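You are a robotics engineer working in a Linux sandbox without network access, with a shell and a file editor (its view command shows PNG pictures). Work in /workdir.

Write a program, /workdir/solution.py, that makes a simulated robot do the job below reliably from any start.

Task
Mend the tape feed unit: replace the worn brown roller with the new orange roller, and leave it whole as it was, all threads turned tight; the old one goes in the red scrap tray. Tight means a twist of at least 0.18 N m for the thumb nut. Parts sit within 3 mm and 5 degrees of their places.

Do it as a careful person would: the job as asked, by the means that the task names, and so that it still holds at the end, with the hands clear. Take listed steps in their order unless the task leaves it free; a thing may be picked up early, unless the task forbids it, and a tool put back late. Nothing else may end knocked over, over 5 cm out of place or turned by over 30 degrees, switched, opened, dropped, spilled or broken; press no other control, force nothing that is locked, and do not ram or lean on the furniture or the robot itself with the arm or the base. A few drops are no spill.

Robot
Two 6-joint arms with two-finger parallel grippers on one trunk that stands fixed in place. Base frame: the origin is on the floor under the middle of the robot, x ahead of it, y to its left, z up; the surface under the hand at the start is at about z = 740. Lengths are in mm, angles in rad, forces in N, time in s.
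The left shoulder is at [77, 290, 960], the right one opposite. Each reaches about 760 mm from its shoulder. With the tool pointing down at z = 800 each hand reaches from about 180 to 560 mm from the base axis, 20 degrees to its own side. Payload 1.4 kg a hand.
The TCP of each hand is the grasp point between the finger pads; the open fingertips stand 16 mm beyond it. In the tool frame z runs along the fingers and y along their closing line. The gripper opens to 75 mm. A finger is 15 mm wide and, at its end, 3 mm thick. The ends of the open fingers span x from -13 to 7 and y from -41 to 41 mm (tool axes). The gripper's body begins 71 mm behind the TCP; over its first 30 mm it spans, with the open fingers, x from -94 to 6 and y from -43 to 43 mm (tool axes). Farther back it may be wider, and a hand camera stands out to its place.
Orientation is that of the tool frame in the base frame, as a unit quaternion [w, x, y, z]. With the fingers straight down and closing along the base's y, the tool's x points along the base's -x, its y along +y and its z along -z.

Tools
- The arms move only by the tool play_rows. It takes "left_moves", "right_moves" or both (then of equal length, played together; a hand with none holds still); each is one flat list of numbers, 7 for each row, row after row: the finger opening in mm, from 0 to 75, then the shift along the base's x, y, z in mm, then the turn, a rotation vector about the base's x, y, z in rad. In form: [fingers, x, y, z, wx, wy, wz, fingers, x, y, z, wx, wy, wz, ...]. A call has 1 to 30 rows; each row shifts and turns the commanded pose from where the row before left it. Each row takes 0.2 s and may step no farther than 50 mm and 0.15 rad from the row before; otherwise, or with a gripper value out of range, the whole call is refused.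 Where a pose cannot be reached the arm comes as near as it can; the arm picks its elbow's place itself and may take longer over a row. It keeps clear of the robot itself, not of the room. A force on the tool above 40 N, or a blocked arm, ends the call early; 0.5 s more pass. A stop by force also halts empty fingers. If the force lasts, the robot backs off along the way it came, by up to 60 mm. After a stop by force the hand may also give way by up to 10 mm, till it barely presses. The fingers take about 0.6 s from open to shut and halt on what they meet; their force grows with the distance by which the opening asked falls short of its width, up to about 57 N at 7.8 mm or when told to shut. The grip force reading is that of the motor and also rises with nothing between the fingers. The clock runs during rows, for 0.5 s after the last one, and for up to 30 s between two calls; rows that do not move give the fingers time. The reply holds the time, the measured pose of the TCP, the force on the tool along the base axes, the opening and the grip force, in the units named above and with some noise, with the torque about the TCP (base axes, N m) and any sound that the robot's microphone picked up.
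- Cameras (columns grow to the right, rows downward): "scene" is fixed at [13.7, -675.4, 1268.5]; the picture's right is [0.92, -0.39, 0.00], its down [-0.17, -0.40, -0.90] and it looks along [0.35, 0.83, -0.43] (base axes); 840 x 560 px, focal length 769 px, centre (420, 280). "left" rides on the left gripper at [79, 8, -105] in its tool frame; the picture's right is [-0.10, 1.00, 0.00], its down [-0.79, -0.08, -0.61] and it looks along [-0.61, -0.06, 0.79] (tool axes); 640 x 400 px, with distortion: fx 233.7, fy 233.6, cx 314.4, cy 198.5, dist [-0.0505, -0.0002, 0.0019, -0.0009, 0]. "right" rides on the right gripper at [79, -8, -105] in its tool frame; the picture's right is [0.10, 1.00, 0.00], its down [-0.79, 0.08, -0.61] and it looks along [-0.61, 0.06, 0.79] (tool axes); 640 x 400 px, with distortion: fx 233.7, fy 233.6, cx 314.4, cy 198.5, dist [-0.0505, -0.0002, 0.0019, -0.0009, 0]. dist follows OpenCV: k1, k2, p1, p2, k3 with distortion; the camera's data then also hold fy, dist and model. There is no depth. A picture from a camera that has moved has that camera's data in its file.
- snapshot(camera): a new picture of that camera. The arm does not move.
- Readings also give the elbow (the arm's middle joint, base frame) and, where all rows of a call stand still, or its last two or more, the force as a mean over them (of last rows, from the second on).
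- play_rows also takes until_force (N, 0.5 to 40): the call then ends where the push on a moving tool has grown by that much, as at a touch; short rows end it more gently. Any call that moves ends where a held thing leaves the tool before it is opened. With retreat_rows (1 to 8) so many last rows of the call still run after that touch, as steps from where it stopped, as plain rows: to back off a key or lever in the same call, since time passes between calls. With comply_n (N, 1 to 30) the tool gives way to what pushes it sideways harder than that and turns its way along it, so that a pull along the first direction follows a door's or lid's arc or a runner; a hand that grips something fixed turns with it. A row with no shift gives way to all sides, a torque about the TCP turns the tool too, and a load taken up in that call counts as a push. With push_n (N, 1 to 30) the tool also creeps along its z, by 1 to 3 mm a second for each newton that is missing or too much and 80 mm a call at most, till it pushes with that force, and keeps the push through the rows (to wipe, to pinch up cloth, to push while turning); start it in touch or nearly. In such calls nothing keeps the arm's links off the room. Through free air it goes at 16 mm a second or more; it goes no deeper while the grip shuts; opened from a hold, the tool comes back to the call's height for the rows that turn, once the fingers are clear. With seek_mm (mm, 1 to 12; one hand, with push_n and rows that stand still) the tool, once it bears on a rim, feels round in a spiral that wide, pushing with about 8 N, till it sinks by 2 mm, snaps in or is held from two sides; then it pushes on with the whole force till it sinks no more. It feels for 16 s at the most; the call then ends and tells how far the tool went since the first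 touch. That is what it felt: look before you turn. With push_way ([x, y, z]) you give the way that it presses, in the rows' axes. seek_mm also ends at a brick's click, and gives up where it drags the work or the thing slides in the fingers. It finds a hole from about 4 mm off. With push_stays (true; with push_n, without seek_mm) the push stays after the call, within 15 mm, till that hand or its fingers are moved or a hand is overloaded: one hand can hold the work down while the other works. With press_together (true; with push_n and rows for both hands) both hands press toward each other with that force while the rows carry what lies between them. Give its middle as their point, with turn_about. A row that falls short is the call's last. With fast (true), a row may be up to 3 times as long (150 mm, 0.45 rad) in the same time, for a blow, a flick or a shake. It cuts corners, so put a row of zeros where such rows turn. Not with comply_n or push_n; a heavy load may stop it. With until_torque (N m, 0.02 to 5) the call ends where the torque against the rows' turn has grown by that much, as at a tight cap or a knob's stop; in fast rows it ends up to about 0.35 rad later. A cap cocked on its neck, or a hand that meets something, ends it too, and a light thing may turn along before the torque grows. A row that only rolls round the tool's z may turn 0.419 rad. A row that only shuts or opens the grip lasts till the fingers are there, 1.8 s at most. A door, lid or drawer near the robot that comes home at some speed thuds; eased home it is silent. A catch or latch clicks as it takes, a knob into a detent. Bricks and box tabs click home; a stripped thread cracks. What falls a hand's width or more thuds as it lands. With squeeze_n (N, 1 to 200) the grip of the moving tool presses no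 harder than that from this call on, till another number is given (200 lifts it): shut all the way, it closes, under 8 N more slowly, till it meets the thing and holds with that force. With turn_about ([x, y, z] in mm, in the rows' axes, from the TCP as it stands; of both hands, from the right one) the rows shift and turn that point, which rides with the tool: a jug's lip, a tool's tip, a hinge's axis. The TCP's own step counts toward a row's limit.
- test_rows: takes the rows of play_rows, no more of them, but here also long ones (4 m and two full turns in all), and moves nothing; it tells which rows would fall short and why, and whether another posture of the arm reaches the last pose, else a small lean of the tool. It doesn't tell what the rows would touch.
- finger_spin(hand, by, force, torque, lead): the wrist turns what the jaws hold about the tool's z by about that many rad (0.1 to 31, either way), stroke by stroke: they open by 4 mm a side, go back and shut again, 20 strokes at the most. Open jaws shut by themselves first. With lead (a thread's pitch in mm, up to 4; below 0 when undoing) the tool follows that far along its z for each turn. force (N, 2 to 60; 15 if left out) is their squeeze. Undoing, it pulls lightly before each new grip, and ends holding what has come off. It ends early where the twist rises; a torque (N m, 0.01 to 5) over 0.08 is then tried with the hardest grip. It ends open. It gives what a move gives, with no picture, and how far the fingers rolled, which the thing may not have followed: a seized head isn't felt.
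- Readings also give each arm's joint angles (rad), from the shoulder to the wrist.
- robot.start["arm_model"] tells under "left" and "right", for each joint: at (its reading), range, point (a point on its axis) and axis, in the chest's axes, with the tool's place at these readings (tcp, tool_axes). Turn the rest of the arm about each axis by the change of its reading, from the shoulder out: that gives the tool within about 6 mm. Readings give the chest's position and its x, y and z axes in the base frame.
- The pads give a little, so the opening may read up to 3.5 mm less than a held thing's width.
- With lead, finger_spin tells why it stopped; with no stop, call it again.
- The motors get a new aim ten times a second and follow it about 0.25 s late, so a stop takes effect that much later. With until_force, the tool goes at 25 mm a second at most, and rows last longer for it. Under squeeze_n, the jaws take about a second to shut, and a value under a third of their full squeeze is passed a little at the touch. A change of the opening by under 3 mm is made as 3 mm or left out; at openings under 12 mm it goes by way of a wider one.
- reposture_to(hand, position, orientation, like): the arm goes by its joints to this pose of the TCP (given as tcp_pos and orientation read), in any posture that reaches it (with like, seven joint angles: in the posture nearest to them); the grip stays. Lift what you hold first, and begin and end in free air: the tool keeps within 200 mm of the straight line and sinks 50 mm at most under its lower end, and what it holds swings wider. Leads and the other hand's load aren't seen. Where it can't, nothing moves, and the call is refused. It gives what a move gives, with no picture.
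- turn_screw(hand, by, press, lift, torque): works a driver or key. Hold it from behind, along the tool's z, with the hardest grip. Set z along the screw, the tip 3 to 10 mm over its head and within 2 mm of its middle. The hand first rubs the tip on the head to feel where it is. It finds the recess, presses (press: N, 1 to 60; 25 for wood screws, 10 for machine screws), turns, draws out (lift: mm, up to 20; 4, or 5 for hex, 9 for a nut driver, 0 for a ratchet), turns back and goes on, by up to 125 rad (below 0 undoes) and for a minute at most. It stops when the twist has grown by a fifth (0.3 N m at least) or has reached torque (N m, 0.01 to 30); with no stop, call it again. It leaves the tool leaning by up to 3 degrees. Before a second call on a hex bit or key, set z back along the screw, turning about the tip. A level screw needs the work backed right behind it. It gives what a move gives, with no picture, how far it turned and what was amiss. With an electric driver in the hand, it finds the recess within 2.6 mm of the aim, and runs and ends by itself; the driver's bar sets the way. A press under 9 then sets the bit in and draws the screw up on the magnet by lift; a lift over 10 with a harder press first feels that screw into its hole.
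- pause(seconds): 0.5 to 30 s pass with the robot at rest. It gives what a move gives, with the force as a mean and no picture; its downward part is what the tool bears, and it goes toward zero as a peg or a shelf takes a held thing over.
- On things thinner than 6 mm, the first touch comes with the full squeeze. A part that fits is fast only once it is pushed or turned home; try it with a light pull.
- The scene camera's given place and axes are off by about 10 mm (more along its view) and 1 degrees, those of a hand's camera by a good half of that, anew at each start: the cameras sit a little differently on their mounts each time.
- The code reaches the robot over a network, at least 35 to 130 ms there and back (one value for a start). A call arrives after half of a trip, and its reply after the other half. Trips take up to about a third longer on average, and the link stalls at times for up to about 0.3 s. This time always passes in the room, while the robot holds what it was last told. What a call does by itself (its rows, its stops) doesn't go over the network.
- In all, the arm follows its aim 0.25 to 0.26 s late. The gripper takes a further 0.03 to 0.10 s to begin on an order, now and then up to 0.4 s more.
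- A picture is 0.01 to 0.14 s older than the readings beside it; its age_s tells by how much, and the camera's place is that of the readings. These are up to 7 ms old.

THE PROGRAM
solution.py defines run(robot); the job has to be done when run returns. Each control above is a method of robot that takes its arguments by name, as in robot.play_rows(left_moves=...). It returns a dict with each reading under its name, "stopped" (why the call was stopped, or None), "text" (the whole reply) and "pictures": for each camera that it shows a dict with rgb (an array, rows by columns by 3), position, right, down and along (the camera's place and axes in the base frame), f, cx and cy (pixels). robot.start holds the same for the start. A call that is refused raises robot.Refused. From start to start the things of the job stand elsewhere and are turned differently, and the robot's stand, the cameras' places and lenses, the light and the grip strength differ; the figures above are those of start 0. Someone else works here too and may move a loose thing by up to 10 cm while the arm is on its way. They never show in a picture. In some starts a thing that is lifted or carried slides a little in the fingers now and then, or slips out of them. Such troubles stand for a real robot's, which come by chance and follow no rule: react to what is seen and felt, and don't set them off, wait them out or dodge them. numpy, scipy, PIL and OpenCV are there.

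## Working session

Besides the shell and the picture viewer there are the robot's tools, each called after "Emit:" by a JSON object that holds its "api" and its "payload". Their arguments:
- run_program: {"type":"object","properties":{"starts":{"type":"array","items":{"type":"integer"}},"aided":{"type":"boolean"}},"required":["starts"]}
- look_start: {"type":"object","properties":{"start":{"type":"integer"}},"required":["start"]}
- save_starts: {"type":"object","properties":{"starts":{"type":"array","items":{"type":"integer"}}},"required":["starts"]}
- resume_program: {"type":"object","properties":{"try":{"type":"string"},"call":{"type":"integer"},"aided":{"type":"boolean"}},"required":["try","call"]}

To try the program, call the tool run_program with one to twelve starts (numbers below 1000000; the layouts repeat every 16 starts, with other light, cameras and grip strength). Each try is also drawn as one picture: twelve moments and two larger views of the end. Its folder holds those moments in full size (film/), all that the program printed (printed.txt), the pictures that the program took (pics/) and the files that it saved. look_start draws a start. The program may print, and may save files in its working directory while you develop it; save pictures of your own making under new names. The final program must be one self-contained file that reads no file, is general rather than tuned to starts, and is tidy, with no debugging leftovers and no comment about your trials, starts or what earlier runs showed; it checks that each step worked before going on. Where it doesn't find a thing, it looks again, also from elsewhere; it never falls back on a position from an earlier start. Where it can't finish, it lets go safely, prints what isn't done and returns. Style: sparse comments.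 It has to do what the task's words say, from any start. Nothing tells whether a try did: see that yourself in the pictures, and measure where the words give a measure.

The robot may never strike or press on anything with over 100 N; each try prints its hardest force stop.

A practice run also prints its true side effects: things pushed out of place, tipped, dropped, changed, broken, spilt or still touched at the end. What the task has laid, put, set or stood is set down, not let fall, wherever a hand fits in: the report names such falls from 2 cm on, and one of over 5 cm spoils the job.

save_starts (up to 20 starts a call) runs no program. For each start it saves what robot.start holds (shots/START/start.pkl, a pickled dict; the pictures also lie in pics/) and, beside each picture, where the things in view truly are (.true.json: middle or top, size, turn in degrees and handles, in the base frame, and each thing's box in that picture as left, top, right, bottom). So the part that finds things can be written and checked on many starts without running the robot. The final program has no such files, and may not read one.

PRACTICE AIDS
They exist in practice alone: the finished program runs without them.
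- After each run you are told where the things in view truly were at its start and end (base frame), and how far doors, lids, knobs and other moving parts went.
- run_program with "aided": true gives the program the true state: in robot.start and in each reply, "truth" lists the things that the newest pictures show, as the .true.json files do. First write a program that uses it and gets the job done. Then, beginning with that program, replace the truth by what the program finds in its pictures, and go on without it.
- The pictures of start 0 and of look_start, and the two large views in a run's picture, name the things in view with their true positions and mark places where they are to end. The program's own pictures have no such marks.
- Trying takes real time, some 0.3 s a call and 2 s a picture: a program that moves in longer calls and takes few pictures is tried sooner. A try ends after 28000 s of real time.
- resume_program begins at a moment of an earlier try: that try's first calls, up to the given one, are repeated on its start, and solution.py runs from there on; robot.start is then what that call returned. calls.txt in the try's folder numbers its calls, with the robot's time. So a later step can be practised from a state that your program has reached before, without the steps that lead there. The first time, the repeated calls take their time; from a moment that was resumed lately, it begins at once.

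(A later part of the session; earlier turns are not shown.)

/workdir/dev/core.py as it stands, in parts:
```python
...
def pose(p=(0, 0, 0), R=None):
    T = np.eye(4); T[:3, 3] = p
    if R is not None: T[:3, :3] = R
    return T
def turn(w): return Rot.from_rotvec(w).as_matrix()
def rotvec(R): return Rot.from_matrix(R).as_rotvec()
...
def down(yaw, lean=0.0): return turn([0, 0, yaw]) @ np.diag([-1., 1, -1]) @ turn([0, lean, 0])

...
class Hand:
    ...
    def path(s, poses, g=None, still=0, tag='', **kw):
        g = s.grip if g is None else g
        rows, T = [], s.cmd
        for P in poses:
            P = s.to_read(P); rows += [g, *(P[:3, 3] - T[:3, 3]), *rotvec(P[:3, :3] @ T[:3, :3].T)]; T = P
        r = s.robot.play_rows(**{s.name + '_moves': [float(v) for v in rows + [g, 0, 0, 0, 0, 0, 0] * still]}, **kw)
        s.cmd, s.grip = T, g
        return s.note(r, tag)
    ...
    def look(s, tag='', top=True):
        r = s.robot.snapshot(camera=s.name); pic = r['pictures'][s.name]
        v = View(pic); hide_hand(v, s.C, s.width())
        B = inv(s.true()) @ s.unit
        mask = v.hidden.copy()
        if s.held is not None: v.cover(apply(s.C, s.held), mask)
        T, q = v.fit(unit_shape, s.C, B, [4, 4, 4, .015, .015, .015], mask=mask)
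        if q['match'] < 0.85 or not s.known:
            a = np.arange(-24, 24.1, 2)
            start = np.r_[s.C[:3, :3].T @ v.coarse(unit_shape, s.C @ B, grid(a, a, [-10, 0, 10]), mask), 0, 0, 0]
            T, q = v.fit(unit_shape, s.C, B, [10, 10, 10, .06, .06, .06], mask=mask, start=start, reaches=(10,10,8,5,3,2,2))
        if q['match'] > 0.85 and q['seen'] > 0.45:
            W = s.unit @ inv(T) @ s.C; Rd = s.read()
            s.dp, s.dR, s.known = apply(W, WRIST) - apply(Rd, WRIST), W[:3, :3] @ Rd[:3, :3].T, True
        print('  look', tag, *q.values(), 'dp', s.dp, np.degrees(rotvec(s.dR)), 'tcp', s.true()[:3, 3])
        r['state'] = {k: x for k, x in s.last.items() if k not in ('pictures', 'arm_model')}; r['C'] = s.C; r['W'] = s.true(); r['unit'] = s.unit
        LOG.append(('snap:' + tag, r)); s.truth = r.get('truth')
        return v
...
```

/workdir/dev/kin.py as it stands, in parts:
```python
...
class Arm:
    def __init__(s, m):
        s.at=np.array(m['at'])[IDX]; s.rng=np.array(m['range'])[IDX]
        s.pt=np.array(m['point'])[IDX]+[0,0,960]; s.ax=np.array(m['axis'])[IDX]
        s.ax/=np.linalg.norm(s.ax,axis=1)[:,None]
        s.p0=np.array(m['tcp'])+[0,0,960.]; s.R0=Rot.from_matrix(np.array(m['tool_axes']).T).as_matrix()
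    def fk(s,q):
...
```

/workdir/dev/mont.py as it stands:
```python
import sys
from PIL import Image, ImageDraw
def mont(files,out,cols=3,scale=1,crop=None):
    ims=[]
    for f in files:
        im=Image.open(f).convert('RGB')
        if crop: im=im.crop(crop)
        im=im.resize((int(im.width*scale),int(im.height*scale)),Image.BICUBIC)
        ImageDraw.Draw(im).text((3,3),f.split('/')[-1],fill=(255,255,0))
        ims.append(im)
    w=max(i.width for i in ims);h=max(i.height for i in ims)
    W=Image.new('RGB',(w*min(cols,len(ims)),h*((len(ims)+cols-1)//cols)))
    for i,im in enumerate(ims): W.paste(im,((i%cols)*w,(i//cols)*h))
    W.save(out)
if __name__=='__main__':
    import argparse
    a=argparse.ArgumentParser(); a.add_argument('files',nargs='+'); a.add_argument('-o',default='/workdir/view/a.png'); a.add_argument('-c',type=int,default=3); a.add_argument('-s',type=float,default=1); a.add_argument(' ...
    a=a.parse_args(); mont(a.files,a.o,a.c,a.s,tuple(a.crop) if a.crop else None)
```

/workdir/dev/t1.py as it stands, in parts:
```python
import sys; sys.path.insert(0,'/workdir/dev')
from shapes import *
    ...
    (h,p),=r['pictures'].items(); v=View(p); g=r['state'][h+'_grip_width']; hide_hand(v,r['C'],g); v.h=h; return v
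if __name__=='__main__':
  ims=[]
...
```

```bash
cd /workdir && cat > dev/kin2.py <<'EOF'
import sys; sys.path.insert(0,'/workdir/dev')
from core import *
class Arm:
    def __init__(s, start, name):
        m = start['arm_model'][name]
        live = np.ptp(m['range'], axis=1) > 0
        s.at, s.range, s.axis = (np.array(m[k])[live] for k in ('at', 'range', 'axis'))
        s.point = np.array(m['point'])[live] + start['chest position']
        s.tool = pose(np.add(m['tcp'], start['chest position']), Rot.from_matrix(np.transpose(m['tool_axes'])).as_matrix())
    def forward(s, q):
        R, t, axes, points = np.tile(np.eye(3), (len(q), 1, 1)), np.zeros((len(q), 3)), [], []
        for i, (a, p) in enumerate(zip(s.axis, s.point)):
            axes.append(R @ a); points.append(R @ p + t)
            R = R @ turn(np.outer(q[:, i] - s.at[i], a))
            t = points[-1] - R @ p
        return R @ s.tool[:3, 3] + t, R @ s.tool[:3, :3], np.stack(axes, 1), np.stack(points, 1)
    def solve(s, T):
        d, d0 = T[:, :2, 3] - s.point[0, :2], s.point[3, :2] - s.point[0, :2]
        q = np.tile([0, 0.5, 1.8, 0.9, 1.57, 0], (len(T), 1))
        q[:, 0] = s.at[0] + s.axis[0, 2] * (np.arctan2(d[:, 1], d[:, 0]) - np.arctan2(d0[1], d0[0]))
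        _, R, a, _ = s.forward(q)
        q[:, 5] = (rotvec(T[:, :3, :3] @ R.swapaxes(1, 2)) * a[:, 5]).sum(1)
        for _ in range(9):
            p, R, a, o = s.forward(q)
            e = np.c_[(T[:, :3, 3] - p) / 300, rotvec(T[:, :3, :3] @ R.swapaxes(1, 2))]
            J = np.concatenate([np.cross(a, p[:, None] - o) / 300, a], 2)
            q = q + np.clip(np.linalg.solve(J @ J.swapaxes(1, 2) + 1e-4 * np.eye(6), J @ e[..., None])[..., 0], -.5, .5)
        room = np.minimum(q - s.range[:, 0], s.range[:, 1] - q)
        return q, np.where(np.linalg.norm(e, axis=1) < 2e-3, room.min(1), -1)
if __name__=='__main__':
    import time
    d=pickle.load(open('/workdir/shots/0/start.pkl','rb')); A={h:Arm(d,h) for h in('left','right')}
    rad=np.radians
    def spans(ok,ys):
        out=[];i=0
        while i<len(ok):
            if ok[i]:
                j=i
                while j+1<len(ok) and ok[j+1]: j+=1
                out.append((ys[i],ys[j])); i=j
            i+=1
        return out
    ys=np.arange(-180,181,5)
    for u in [(367,-87),(367,-37),(367,13),(367,63),(417,-87),(417,-37),(417,13),(467,-137),(467,-87),(467,13)]:
        print('unit',u)
        for name,dy,zs in [('nutA',-62,(840,856)),('nutB',62,(840,856))]:
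            for m in (0.02,0.1):
              print('  ',name,m,{h:spans(np.all([A[h].solve(np.array([pose((u[0],u[1]+dy,z),down(rad(y))) for y in ys]))[1]>m for z in zs],0),ys) for h in A})
        for name,dy,zs in [('bridge',0,(826,855)),('roller',16.5,(801,850))]:
            print('  ',name,{h+str(y):[round(min(A[h].solve(np.array([pose((u[0],u[1]+dy,z),down(rad(y),rad(l))) for z in zs]))[1]),2) for l in (-15,0,15)] for h,y in (('left',-90),('right',90))})
        print('   tray',{h:round(A[h].solve(np.array([pose((u[0]+50-20,u[1]+300+dy,765),down(rad(y))) for y in ys for dy in (-25,25)]))[1].max(),2) for h in A})
EOF
time python3 dev/kin2.py
```

```text
unit (367, -87)
   nutA 0.02 {'left': [], 'right': [(-95, 145)]}
   nutA 0.1 {'left': [], 'right': [(-90, 145)]}
   nutB 0.02 {'left': [(-165, 75)], 'right': [(-80, 160)]}
   nutB 0.1 {'left': [(-160, 70)], 'right': [(-75, 155)]}
   bridge {'left-90': [0.51, -1.0, -1.0], 'right90': [0.76, 0.55, 0.32]}
   roller {'left-90': [0.57, 0.06, -1.0], 'right90': [0.77, 0.55, 0.3]}
   tray {'left': 0.94, 'right': -1.0}
unit (367, -37)
   nutA 0.02 {'left': [(-170, -130), (25, 65)], 'right': [(-85, 155)]}
   nutA 0.1 {'left': [(-165, -140), (35, 60)], 'right': [(-85, 150)]}
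   nutB 0.02 {'left': [(-160, 80)], 'right': [(-75, 165)]}
   nutB 0.1 {'left': [(-155, 75)], 'right': [(-70, 160)]}
   bridge {'left-90': [0.63, 0.26, -1.0], 'right90': [0.73, 0.47, 0.18]}
   roller {'left-90': [0.68, 0.34, -1.0], 'right90': [0.73, 0.45, 0.13]}
   tray {'left': 0.95, 'right': -1.0}
unit (367, 13)
   nutA 0.02 {'left': [(-170, 70)], 'right': [(-80, 160)]}
   nutA 0.1 {'left': [(-165, 65)], 'right': [(-75, 155)]}
   nutB 0.02 {'left': [(-155, 85)], 'right': [(-70, 0), (100, 170)]}
   nutB 0.1 {'left': [(-150, 80)], 'right': [(-65, -10), (110, 165)]}
   bridge {'left-90': [0.7, 0.42, 0.08], 'right90': [0.67, 0.35, -0.1]}
   roller {'left-90': [0.74, 0.47, 0.16], 'right90': [0.66, 0.31, -1.0]}
   tray {'left': 0.95, 'right': -1.0}
unit (367, 63)
   nutA 0.02 {'left': [(-165, 75)], 'right': [(-75, 165)]}
   nutA 0.1 {'left': [(-160, 70)], 'right': [(-70, 160)]}
   nutB 0.02 {'left': [(-150, 90)], 'right': [(-65, -50), (160, 175)]}
   nutB 0.1 {'left': [(-145, 85)], 'right': [(-60, -60), (165, 170)]}
   bridge {'left-90': [0.75, 0.52, 0.26], 'right90': [0.57, 0.12, -1.0]}
   roller {'left-90': [0.78, 0.56, 0.32], 'right90': [0.55, -1.0, -1.0]}
   tray {'left': 0.95, 'right': -1.0}
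unit (417, -87)
   nutA 0.02 {'left': [], 'right': [(-95, 145)]}
   nutA 0.1 {'left': [], 'right': [(-95, 140)]}
   nutB 0.02 {'left': [(-160, -90), (5, 75)], 'right': [(-80, 155)]}
   nutB 0.1 {'left': [(-155, -100), (15, 70)], 'right': [(-75, 155)]}
   bridge {'left-90': [0.26, -1.0, -1.0], 'right90': [0.66, 0.45, 0.21]}
   roller {'left-90': [0.39, -1.0, -1.0], 'right90': [0.67, 0.44, 0.17]}
   tray {'left': 0.83, 'right': -1.0}
unit (417, -37)
   nutA 0.02 {'left': [], 'right': [(-90, 150)]}
   nutA 0.1 {'left': [], 'right': [(-85, 145)]}
   nutB 0.02 {'left': [(-155, 80)], 'right': [(-75, -5), (85, 160)]}
   nutB 0.1 {'left': [(-155, 75)], 'right': [(-70, -15), (95, 155)]}
   bridge {'left-90': [0.48, -1.0, -1.0], 'right90': [0.62, 0.35, -0.01]}
   roller {'left-90': [0.54, 0.13, -1.0], 'right90': [0.61, 0.32, -1.0]}
   tray {'left': 0.84, 'right': -1.0}
unit (417, 13)
   nutA 0.02 {'left': [(-165, -115), (30, 75)], 'right': [(-85, 155)]}
   nutA 0.1 {'left': [(-160, -125), (35, 70)], 'right': [(-80, 150)]}
   nutB 0.02 {'left': [(-150, 85)], 'right': [(-70, -50), (145, 165)]}
   nutB 0.1 {'left': [(-150, 85)], 'right': [(-70, -60), (150, 160)]}
   bridge {'left-90': [0.59, 0.27, -1.0], 'right90': [0.54, 0.16, -1.0]}
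   roller {'left-90': [0.63, 0.34, -0.05], 'right90': [0.52, 0.05, -1.0]}
   tray {'left': 0.84, 'right': -1.0}
unit (467, -137)
   nutA 0.02 {'left': [], 'right': [(-105, 135)]}
   nutA 0.1 {'left': [], 'right': [(-100, 130)]}
   nutB 0.02 {'left': [], 'right': [(-90, 150)]}
   nutB 0.1 {'left': [], 'right': [(-85, 145)]}
   bridge {'left-90': [-1.0, -1.0, -1.0], 'right90': [0.56, 0.4, 0.2]}
   roller {'left-90': [-1.0, -1.0, -1.0], 'right90': [0.57, 0.39, 0.16]}
   tray {'left': 0.67, 'right': -1.0}
unit (467, -87)
   nutA 0.02 {'left': [], 'right': [(-100, 140)]}
   nutA 0.1 {'left': [], 'right': [(-95, 135)]}
   nutB 0.02 {'left': [(-155, -140), (65, 80)], 'right': [(-85, -25), (95, 155)]}
   nutB 0.1 {'left': [(-155, -145), (70, 75)], 'right': [(-80, -35), (100, 150)]}
   bridge {'left-90': [-1.0, -1.0, -1.0], 'right90': [0.53, 0.3, -0.03]}
   roller {'left-90': [-1.0, -1.0, -1.0], 'right90': [0.53, 0.27, -1.0]}
   tray {'left': 0.7, 'right': -1.0}
unit (467, 13)
   nutA 0.02 {'left': [(80, 80)], 'right': [(-85, -5), (65, 150)]}
   nutA 0.1 {'left': [], 'right': [(-85, -15), (80, 145)]}
   nutB 0.02 {'left': [(-150, 90)], 'right': []}
   nutB 0.1 {'left': [(-145, 85)], 'right': []}
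   bridge {'left-90': [0.41, -1.0, -1.0], 'right90': [0.33, -1.0, -1.0]}
   roller {'left-90': [0.46, 0.09, -1.0], 'right90': [0.27, -1.0, -1.0]}
   tray {'left': 0.71, 'right': -1.0}
real	0m1.267s
user	0m1.358s
sys	0m0.053s
```

```bash
cd /workdir && python3 dev/mont.py $(for s in 0 1 2 3 4 5 6 7 8 9 10 11 12 13 14 15 16 17 18 19 20 21 22 23 24 25 26 27 28 29; do ls shots/$s/pics/*left.png; done) -c 5 -s 0.62
```

```text
(no output)
```

View /workdir/view/a.png

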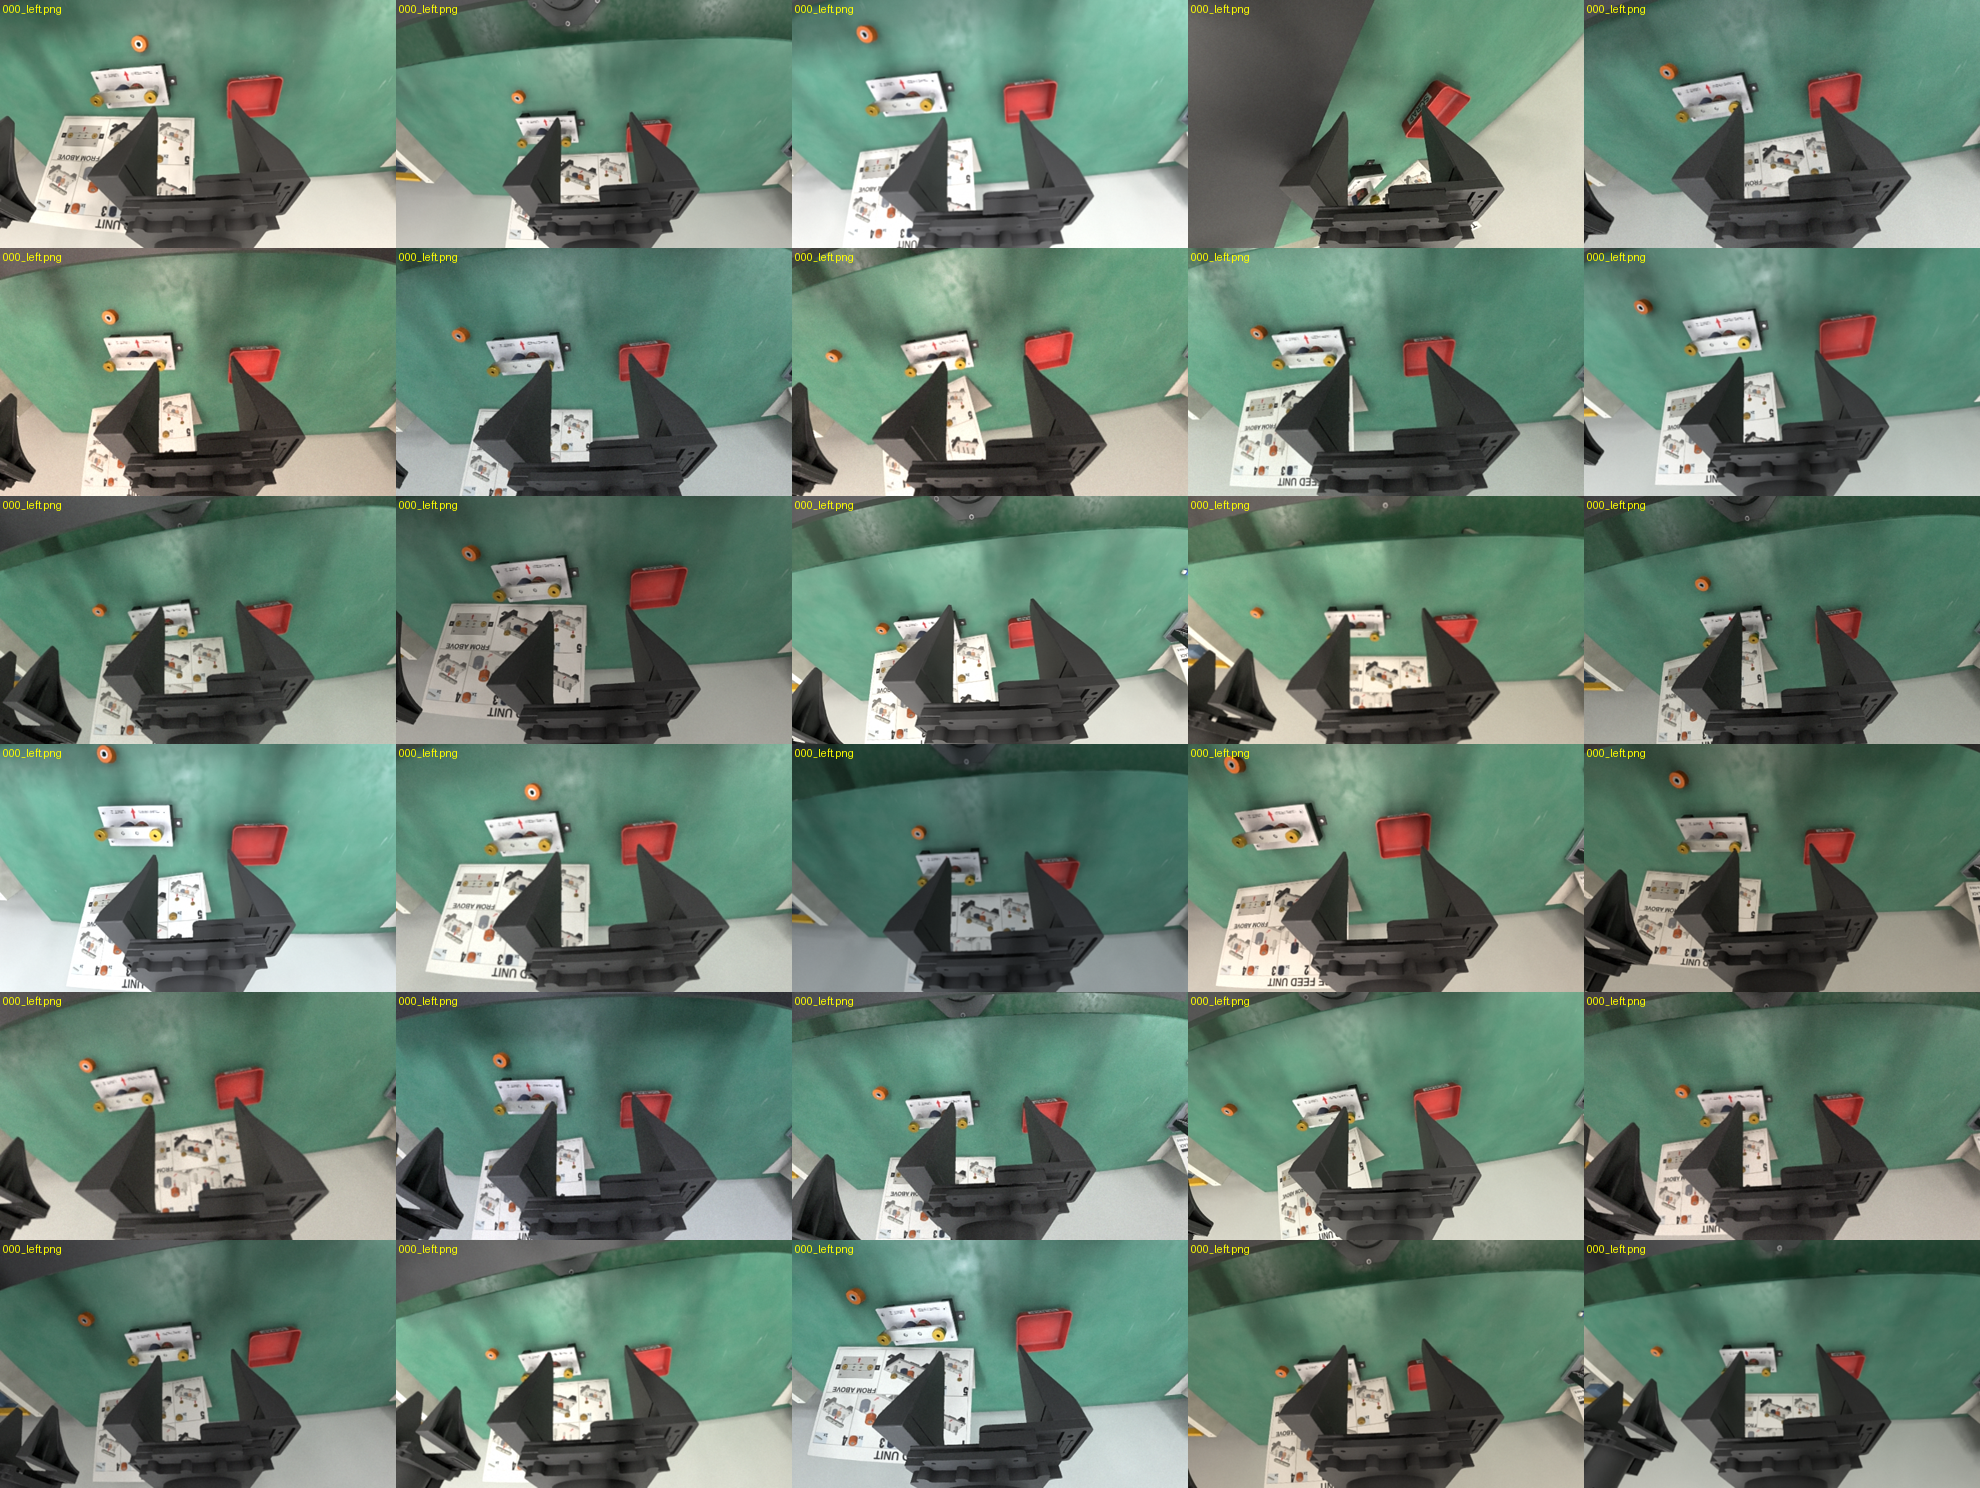

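```bash
cd /workdir; ls; ls dev runs; wc -l dev/*.py; cat dev/core.py
```

```text
dev
pics
runs
shots
solution.py
start0
view
dev:
S3.pkl
S3b.pkl
__pycache__
ba_fing.py
ba_unit.py
ba_unit2.py
core.py
errm.py
exp.py
fing.pkl
kin.py
kin2.py
lib.py
mont.py
shapes.py
t1.py
vis0.py
vis1.py

runs:
002_start0
003_start0
005_start0
006_start0
007_start0
008_start0
009_start0
010_start0
011_start0
012_start0
013_start0
014_start0
015_start0
016_start0
   88 dev/ba_fing.py
   47 dev/ba_unit.py
   74 dev/ba_unit2.py
  235 dev/core.py
   25 dev/errm.py
   71 dev/exp.py
   34 dev/kin.py
   51 dev/kin2.py
   32 dev/lib.py
   18 dev/mont.py
   12 dev/shapes.py
   23 dev/t1.py
   17 dev/vis0.py
   50 dev/vis1.py
  777 total
import numpy as np, cv2, pickle
from scipy.ndimage import gaussian_filter1d
from scipy.spatial.transform import Rotation as Rot
np.set_printoptions(precision=2,suppress=True,linewidth=200,legacy='1.25')
LOG=[]
def dump(): pickle.dump(LOG,open('log.pkl','wb'))

FINGER = np.array([(6.1, 21.95, -45.8), (6.1, 14.2, -27.4), (5.9, 7.45, -10.5), (5.75, 2.65, 16.8),
                   (5.05, 0.15, 16.9), (-5.25, 0.05, 16.5), (-18.0, 0.05, 2.2), (-49.7, 2.15, -33.1)])
ARROW = [(-22.05, -2.35), (-22.05, 2.35), (-34.9, 2.35), (-34.9, 5.9), (-46.1, 0), (-34.9, -5.9), (-34.9, -2.35)]

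def pose(p=(0, 0, 0), R=None):
    T = np.eye(4); T[:3, 3] = p
    if R is not None: T[:3, :3] = R
    return T
def turn(w): return Rot.from_rotvec(w).as_matrix()
def rotvec(R): return Rot.from_matrix(R).as_rotvec()
def inv(T): return pose(-T[:3, :3].T @ T[:3, 3], T[:3, :3].T)
def apply(T, X): return np.asarray(X) @ T[:3, :3].T + T[:3, 3]
def nudge(v): return pose(v[:3], turn(v[3:6]))
def down(yaw, lean=0.0): return turn([0, 0, yaw]) @ np.diag([-1., 1, -1]) @ turn([0, lean, 0])

def line(a, b, n, margin=None):
    a, b = np.array(a, float), np.array(b, float)
    m = 0.5 / n if margin is None else margin
    return a + np.linspace(m, 1 - m, n)[:, None] * (b - a), np.tile((b - a) / np.linalg.norm(b - a), (n, 1))
def join(parts): return np.vstack([p[0] for p in parts]), np.vstack([p[1] for p in parts])
def box_outline(eye, a, b, z0, z1, n=30):
    c = [(a, -b), (a, b), (-a, b), (-a, -b)]
    z = np.where([eye[0] > a, eye[1] > b, eye[0] < -a, eye[1] < -b], z0, z1)
    return join([line((*c[i], z[i]), (*c[(i + 1) % 4], z[i]), n, 0.05) for i in range(4)])
def drum_outline(eye, r, z0, z1, at=(0, 0), n=40):
    a = np.arange(n) * 2 * np.pi / n
    u = np.c_[np.cos(a), np.sin(a)]
    near = ((eye[:2] - at - r * u) * u).sum(1) > 0
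    return np.c_[at + r * u, np.where(near, z0, z1)], np.c_[-u[:, 1], u[:, 0], 0 * a]
def drum_points(r, z0, z1, at=(0, 0)):
    a = np.arange(16) * np.pi / 8
    return np.array([(at[0] + r * np.cos(t), at[1] + r * np.sin(t), z) for t in a for z in (z0, z1)])
def finger_shape(g):
    X, D = join([line(FINGER[i], FINGER[i + 1], n, 0.3 if n == 2 else None) for i, n in enumerate([8, 8, 8, 2, 4, 10, 10])])
    X = X + [0, g / 2, 0]
    out = [('dark', np.vstack([X, X * [1, -1, 1]]), np.vstack([D, -D * [1, -1, 1]]))]
    return lambda eye: out
def blocked(eye, X, lo, hi):
    d = X - eye; d[abs(d) < 1e-9] = 1e-9
    a, b = (np.array(lo) - eye) / d, (np.array(hi) - eye) / d
    return np.minimum(a, b).max(1) < np.minimum(np.maximum(a, b).min(1), 0.999)
def unit_shape(eye):
    arrow = join([line((*ARROW[i], 0), (*ARROW[(i + 1) % 7], 0), n, 0.25 if n > 1 else 0.5) for i, n in enumerate([1, 4, 1, 4, 4, 1, 4])])
    screws = [drum_outline(eye, 1.55, 2.3, 2.3, (x, y), 6) for x in (-35.95, 35.95) for y in (-72.9, 72.9)]
    X, D = box_outline(eye, 44, 84.65, -40, -40)
    keep = (abs(X[:, 1]) > 62) & (abs(X[:, 0]) > 14)
    below = [(X[keep], D[keep])]
    for y in (-96.85, 96.85):
        X, D = box_outline(eye - [0, y, 0], 12.05, 10, -40, -36.4, 6)
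        X = X + [0, y, 0]
        keep = (abs(X[:, 1]) > 87) & ~blocked(eye, X, (-47, -84, -40), (47, 84, 0))
        below.append((X[keep], D[keep]))
    X, D = join(below)
    keep = ~blocked(eye, X, (-52, -87, -7), (52, 87, 1))
    out = []
    for layer, X, D in [('white', *box_outline(eye, 50.1, 84.85, -6, 0)), ('red', *arrow), ('dark', *join(screws + [(X[keep], D[keep])]))]:
        hid = blocked(eye, X, (-15, -77, 29), (15, 77, 40)) | blocked(eye, X, (-17, -33, 0), (17, 33, 30))
        for y in (-62, 62):
            hid |= blocked(eye, X, (-14, y - 14, 38), (14, y + 14, 60)) | blocked(eye, X, (-8, y - 8, 0), (8, y + 8, 30))
        out.append((layer, X[~hid], D[~hid]))
    return [o for o in out if len(o[1])]
def nut_shape(eye): return [('brass', *drum_outline(eye, 12.7, 5, 16))]
INSET=dict(white=0.55,brass=0.45)
WRIST=np.array([-44.,0,-130])

class View:
    def __init__(s, pic):
        s.pic = pic
        r, g, b = np.moveaxis(pic['rgb'].astype(np.float32), 2, 0)
        s.layer = dict(white=0.7 * r + 0.3 * b, red=r - g, brass=r - b, dark=-(r + 2 * g + b) / 4, light=(r + 2 * g + b) / 4)
        s.hidden = np.zeros(r.shape, np.uint8)
    def project(s, X):
        p = s.pic
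        z = np.maximum(X[..., 2], 1.0)
        x, y = np.clip(X[..., 0] / z, -2, 2), np.clip(X[..., 1] / z, -2, 2)
        k1, k2, p1, p2, k3 = p.get('dist', np.zeros(5))
        r2 = x * x + y * y
        k = 1 + r2 * (k1 + r2 * (k2 + r2 * k3))
        return np.stack([p['f'] * (x * k + 2 * p1 * x * y + p2 * (r2 + 2 * x * x)) + p['cx'],
                         p.get('fy', p['f']) * (y * k + p1 * (r2 + 2 * y * y) + 2 * p2 * x * y) + p['cy']], -1)
    def cover(s, X, mask=None, hull=True):
        mask = s.hidden if mask is None else mask
        u = np.round(s.project(X)).astype(np.int32)
        u = cv2.convexHull(u) if hull else u
        cv2.fillPoly(mask, [u], 1); cv2.polylines(mask, [u], True, 1, 5)
    def normals(s, T, X, D):
        u = s.project(apply(T, X)); t = s.project(apply(T, X + 0.2 * D)) - u
        t /= np.linalg.norm(t, axis=1)[:, None] + 1e-9
        return u, np.c_[-t[:, 1], t[:, 0]]
    def free(s, u, mask):
        h, w = mask.shape
        i = np.clip(np.round(u).astype(int), 0, [w - 1, h - 1])
        return (u.min(-1) > 4) & (u[..., 0] < w - 5) & (u[..., 1] < h - 5) & (mask[i[..., 1], i[..., 0]] == 0)
    def edges(s, layer, u, n, reach):
        d = np.arange(-reach - 2, reach + 2.01, 0.25)
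        P = u[:, None] + d[None, :, None] * n[:, None]
        t = np.c_[n[:, 1], -n[:, 0]][:, None]
        prof = sum(cv2.remap(s.layer[layer], (P + k * t).astype(np.float32), None, cv2.INTER_LINEAR, borderMode=cv2.BORDER_REPLICATE) for k in (-1, 0, 1)) / 3
        g, d = -4 * gaussian_filter1d(prof, 2.5, axis=1, order=1)[:, 7:-7], d[7:-7]
        peak = (g[:, 1:-1] >= g[:, :-2]) & (g[:, 1:-1] > g[:, 2:])
        w = np.where(peak, (g * np.exp(-0.5 * (d / reach) ** 2))[:, 1:-1], -1)
        i, k = w.argmax(1) + 1, np.arange(len(u))
        a, b, c = g[k, i - 1], g[k, i], g[k, i + 1]
        off = d[i] + 0.125 * np.clip((a - c) / np.minimum(a - 2 * b + c, -1e-6), -1, 1)
        return u + off[:, None] * n, (w.max(1) > 0) & (b > 5)
    def coarse(s, shape, T, shifts, mask):
        score = np.zeros(len(shifts))
        for layer, X, D in shape(inv(T)[:3, 3]):
            gy, gx = np.gradient(cv2.GaussianBlur(s.layer[layer], (0, 0), 2))
            n = s.normals(T, X, D)[1]
            u = s.project(apply(T, X)[None] + shifts[:, None])
            i = np.clip(np.round(u).astype(int), 0, [gx.shape[1] - 1, gx.shape[0] - 1])
            fall = -(gx[i[..., 1], i[..., 0]] * n[:, 0] + gy[i[..., 1], i[..., 0]] * n[:, 1])
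            score += (np.clip(fall, -4, 8) * s.free(u, mask)).sum(1)
        return shifts[score.argmax()]
    def fit(s, shape, A, B, spread, reaches=(8, 5, 3, 2, 2), mask=None, start=None, swell=0.3):
        mask = s.hidden if mask is None else mask
        spread = np.r_[spread, swell]
        x = np.zeros(7) if start is None else np.r_[start, 0] / spread
        place = lambda x: A @ nudge(x * spread) @ B
        for reach in reaches:
            T, found, seen, total = place(x), [], 0, 0
            for k, (layer, X, D) in enumerate(shape(inv(T)[:3, 3])):
                u, n = s.normals(T, X, D)
                e, ok = s.edges(layer, u, n, reach)
                free = s.free(u, mask); ok &= free
                seen += free.sum(); total += len(X)
                e = e + INSET.get(layer, 0) * n
                found.append((X[ok], e[ok], n[ok], np.full(ok.sum(), k == 0)))
            X, e, n, main = (np.concatenate(c) for c in zip(*found))
            if len(X) < 8: return place(x), dict(match=0, seen=0, rms=9, x=x)
            miss = lambda x: ((s.project(apply(place(x), X)) - e) * n).sum(1) + main * x[6] * spread[6]
            for _ in range(4):
                r = miss(x)
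                J = np.array([(miss(x + 1e-3 * d) - r) * 1e3 for d in np.eye(7)]).T
                w = min(6, 16 / reach) / (1 + (r / (reach / 5)) ** 2)
                H = J.T @ (w[:, None] * J) + np.eye(7)
                x = x - np.linalg.solve(H, J.T @ (w * r) + x)
        r = miss(x); good = abs(r) < 0.8
        s.dbg=(s.project(apply(place(x),X)),good)
        return place(x), dict(match=round(good.sum() / max(seen, 1),2), seen=round(seen / total,2), rms=round(float(np.median(abs(r))),2), x=x*spread*[1,1,1,57.3,57.3,57.3,1], sd=np.sqrt(np.diag(np.linalg.inv(H)))*spread*[1,1,1,57.3,57.3,57.3,1])

def grid(*axes): return np.stack(np.meshgrid(*axes, indexing='ij'), -1).reshape(-1, len(axes))
def read_pose(r, h):
    w, x, y, z = r[h + '_orientation']
    return pose(r[h + '_tcp_pos'], Rot.from_quat([x, y, z, w]).as_matrix())
def cam_pose(p): return pose(p['position'], Rot.from_matrix(np.array([p['right'], p['down'], p['along']]).T).as_matrix())
def calibrate(pic, T, g):
    v = View(pic); N = inv(cam_pose(pic)) @ T
    shift = v.coarse(finger_shape(g), N, grid(np.arange(-14, 14.1, 1.5), np.arange(-14, 14.1, 1.5), np.arange(-24, 31, 3)), v.hidden)
    return v.fit(finger_shape(g), np.eye(4), N, [4, 4, 9, .007, .007, .007], (5, 3, 2, 2), start=np.r_[shift, 0, 0, 0])
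def hide_hand(v, C, g):
    for side in (1, -1):
        X = np.vstack([(7, 31, -72), (7, 31, -57), (6.5, 27, -53), FINGER, (-85, 0, -60), (-40, 0, -72)])
        v.cover(apply(C, (X + [0, g / 2, 0]) * [1, side, 1]), hull=False)
    v.cover(apply(C, grid([7], [-g / 2 - 31, g / 2 + 31, -45, 45], [-57, -110])))

class Hand:
    def __init__(s, robot, name, unit):
        s.robot, s.name, s.unit = robot, name, unit
        s.last = robot.start; s.cmd = s.read(); s.grip = round(s.last[name + '_grip_width'])
        s.dp, s.dR = np.zeros(3), np.eye(3); s.known = False
        if name in s.last['pictures']:
            s.C, q = calibrate(s.last['pictures'][name], s.read(), s.width()); print(name, 'cal', q)
        s.held = None
    def read(s): return read_pose(s.last, s.name)
    def width(s): return s.last[s.name + '_grip_width']
    def true(s):
        return s.to_true(s.read())
    def to_true(s, T):
        R = s.dR @ T[:3, :3]
        return pose(apply(T, WRIST) + s.dp - R @ WRIST, R)
    def to_read(s, T):
        R = s.dR.T @ T[:3, :3]
        return pose(apply(T, WRIST) - s.dp - R @ WRIST, R)
    def note(s, r, tag=''):
        h = s.name; s.last = r; T = s.read()
        extra = [l for l in r['text'].split('\n') if not l.startswith(('time', 'left_', 'right_', 'chest', 'left joints', 'right joints', 'stop'))]
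        print(tag, 't', r['time'], 'p', s.true()[:3, 3], 'err', T[:3, 3] - s.cmd[:3, 3], np.degrees(rotvec(T[:3, :3] @ s.cmd[:3, :3].T)), 'F', r.get(h + '_mean force', r[h + '_wrist_force']), r[h + '_wrist_torque'], 'g', r[h + '_grip_width'], r[h + '_gripper_force'], r['stopped'] or '', extra or '')
        LOG.append((tag, {k: v for k, v in r.items() if k != 'pictures'}))
        if r['stopped'] or any('out of reach' in k for k in r): s.cmd = T
        return r
    def rows(s, d, w=(0, 0, 0), g=None, step=30, still=0, tag='', **kw):
        d, w = np.array(d, float), np.array(w, float)
        g = s.grip if g is None else g
        n = int(max(1, np.ceil(np.linalg.norm(d) / step), np.ceil(np.linalg.norm(w) / 0.14)))
        r = s.robot.play_rows(**{s.name + '_moves': [float(v) for v in ([g, *(d / n), *(w / n)] * n + [g, 0, 0, 0, 0, 0, 0] * still)]}, **kw)
        s.cmd = pose(s.cmd[:3, 3] + d, turn(w) @ s.cmd[:3, :3]); s.grip = g
        return s.note(r, tag)
    def path(s, poses, g=None, still=0, tag='', **kw):
        g = s.grip if g is None else g
        rows, T = [], s.cmd
        for P in poses:
            P = s.to_read(P); rows += [g, *(P[:3, 3] - T[:3, 3]), *rotvec(P[:3, :3] @ T[:3, :3].T)]; T = P
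        r = s.robot.play_rows(**{s.name + '_moves': [float(v) for v in rows + [g, 0, 0, 0, 0, 0, 0] * still]}, **kw)
        s.cmd, s.grip = T, g
        return s.note(r, tag)
    def go(s, p=None, R=None, step=30, gain=0, **kw):
        A = s.to_true(s.cmd)
        d = np.zeros(3) if p is None else p - A[:3, 3]
        w = np.zeros(3) if R is None else rotvec(R @ A[:3, :3].T)
        n = int(max(1, np.ceil(np.linalg.norm(d) / step), np.ceil(np.linalg.norm(w) / 0.14)))
        r = s.path([pose(A[:3, 3] + d * t, turn(w * t) @ A[:3, :3]) for t in np.arange(1, n + 1) / n], **kw)
        if gain and not r['stopped']:
            T = s.read(); s.cmd = pose(s.cmd[:3, 3] + gain * (T[:3, 3] - s.cmd[:3, 3]), turn(gain * rotvec(T[:3, :3] @ s.cmd[:3, :3].T)) @ s.cmd[:3, :3])
        return r
    def look(s, tag='', top=True):
        r = s.robot.snapshot(camera=s.name); pic = r['pictures'][s.name]
        v = View(pic); hide_hand(v, s.C, s.width())
        B = inv(s.true()) @ s.unit
        mask = v.hidden.copy()
        if s.held is not None: v.cover(apply(s.C, s.held), mask)
        T, q = v.fit(unit_shape, s.C, B, [4, 4, 4, .015, .015, .015], mask=mask)
        if q['match'] < 0.85 or not s.known:
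            a = np.arange(-24, 24.1, 2)
            start = np.r_[s.C[:3, :3].T @ v.coarse(unit_shape, s.C @ B, grid(a, a, [-10, 0, 10]), mask), 0, 0, 0]
            T, q = v.fit(unit_shape, s.C, B, [10, 10, 10, .06, .06, .06], mask=mask, start=start, reaches=(10,10,8,5,3,2,2))
        if q['match'] > 0.85 and q['seen'] > 0.45:
            W = s.unit @ inv(T) @ s.C; Rd = s.read()
            s.dp, s.dR, s.known = apply(W, WRIST) - apply(Rd, WRIST), W[:3, :3] @ Rd[:3, :3].T, True
        print('  look', tag, *q.values(), 'dp', s.dp, np.degrees(rotvec(s.dR)), 'tcp', s.true()[:3, 3])
        r['state'] = {k: x for k, x in s.last.items() if k not in ('pictures', 'arm_model')}; r['C'] = s.C; r['W'] = s.true(); r['unit'] = s.unit
        LOG.append(('snap:' + tag, r)); s.truth = r.get('truth')
        return v
def brief(r, name): return [(t['centre'], t['yaw'], t['tilt']) for t in truth(r, name)]
def truth(r, name):
    r = r['truth'] if isinstance(r, dict) else r
    return sorted([t for t in r if t['name'] == name], key=lambda t: t['centre'][1])
```

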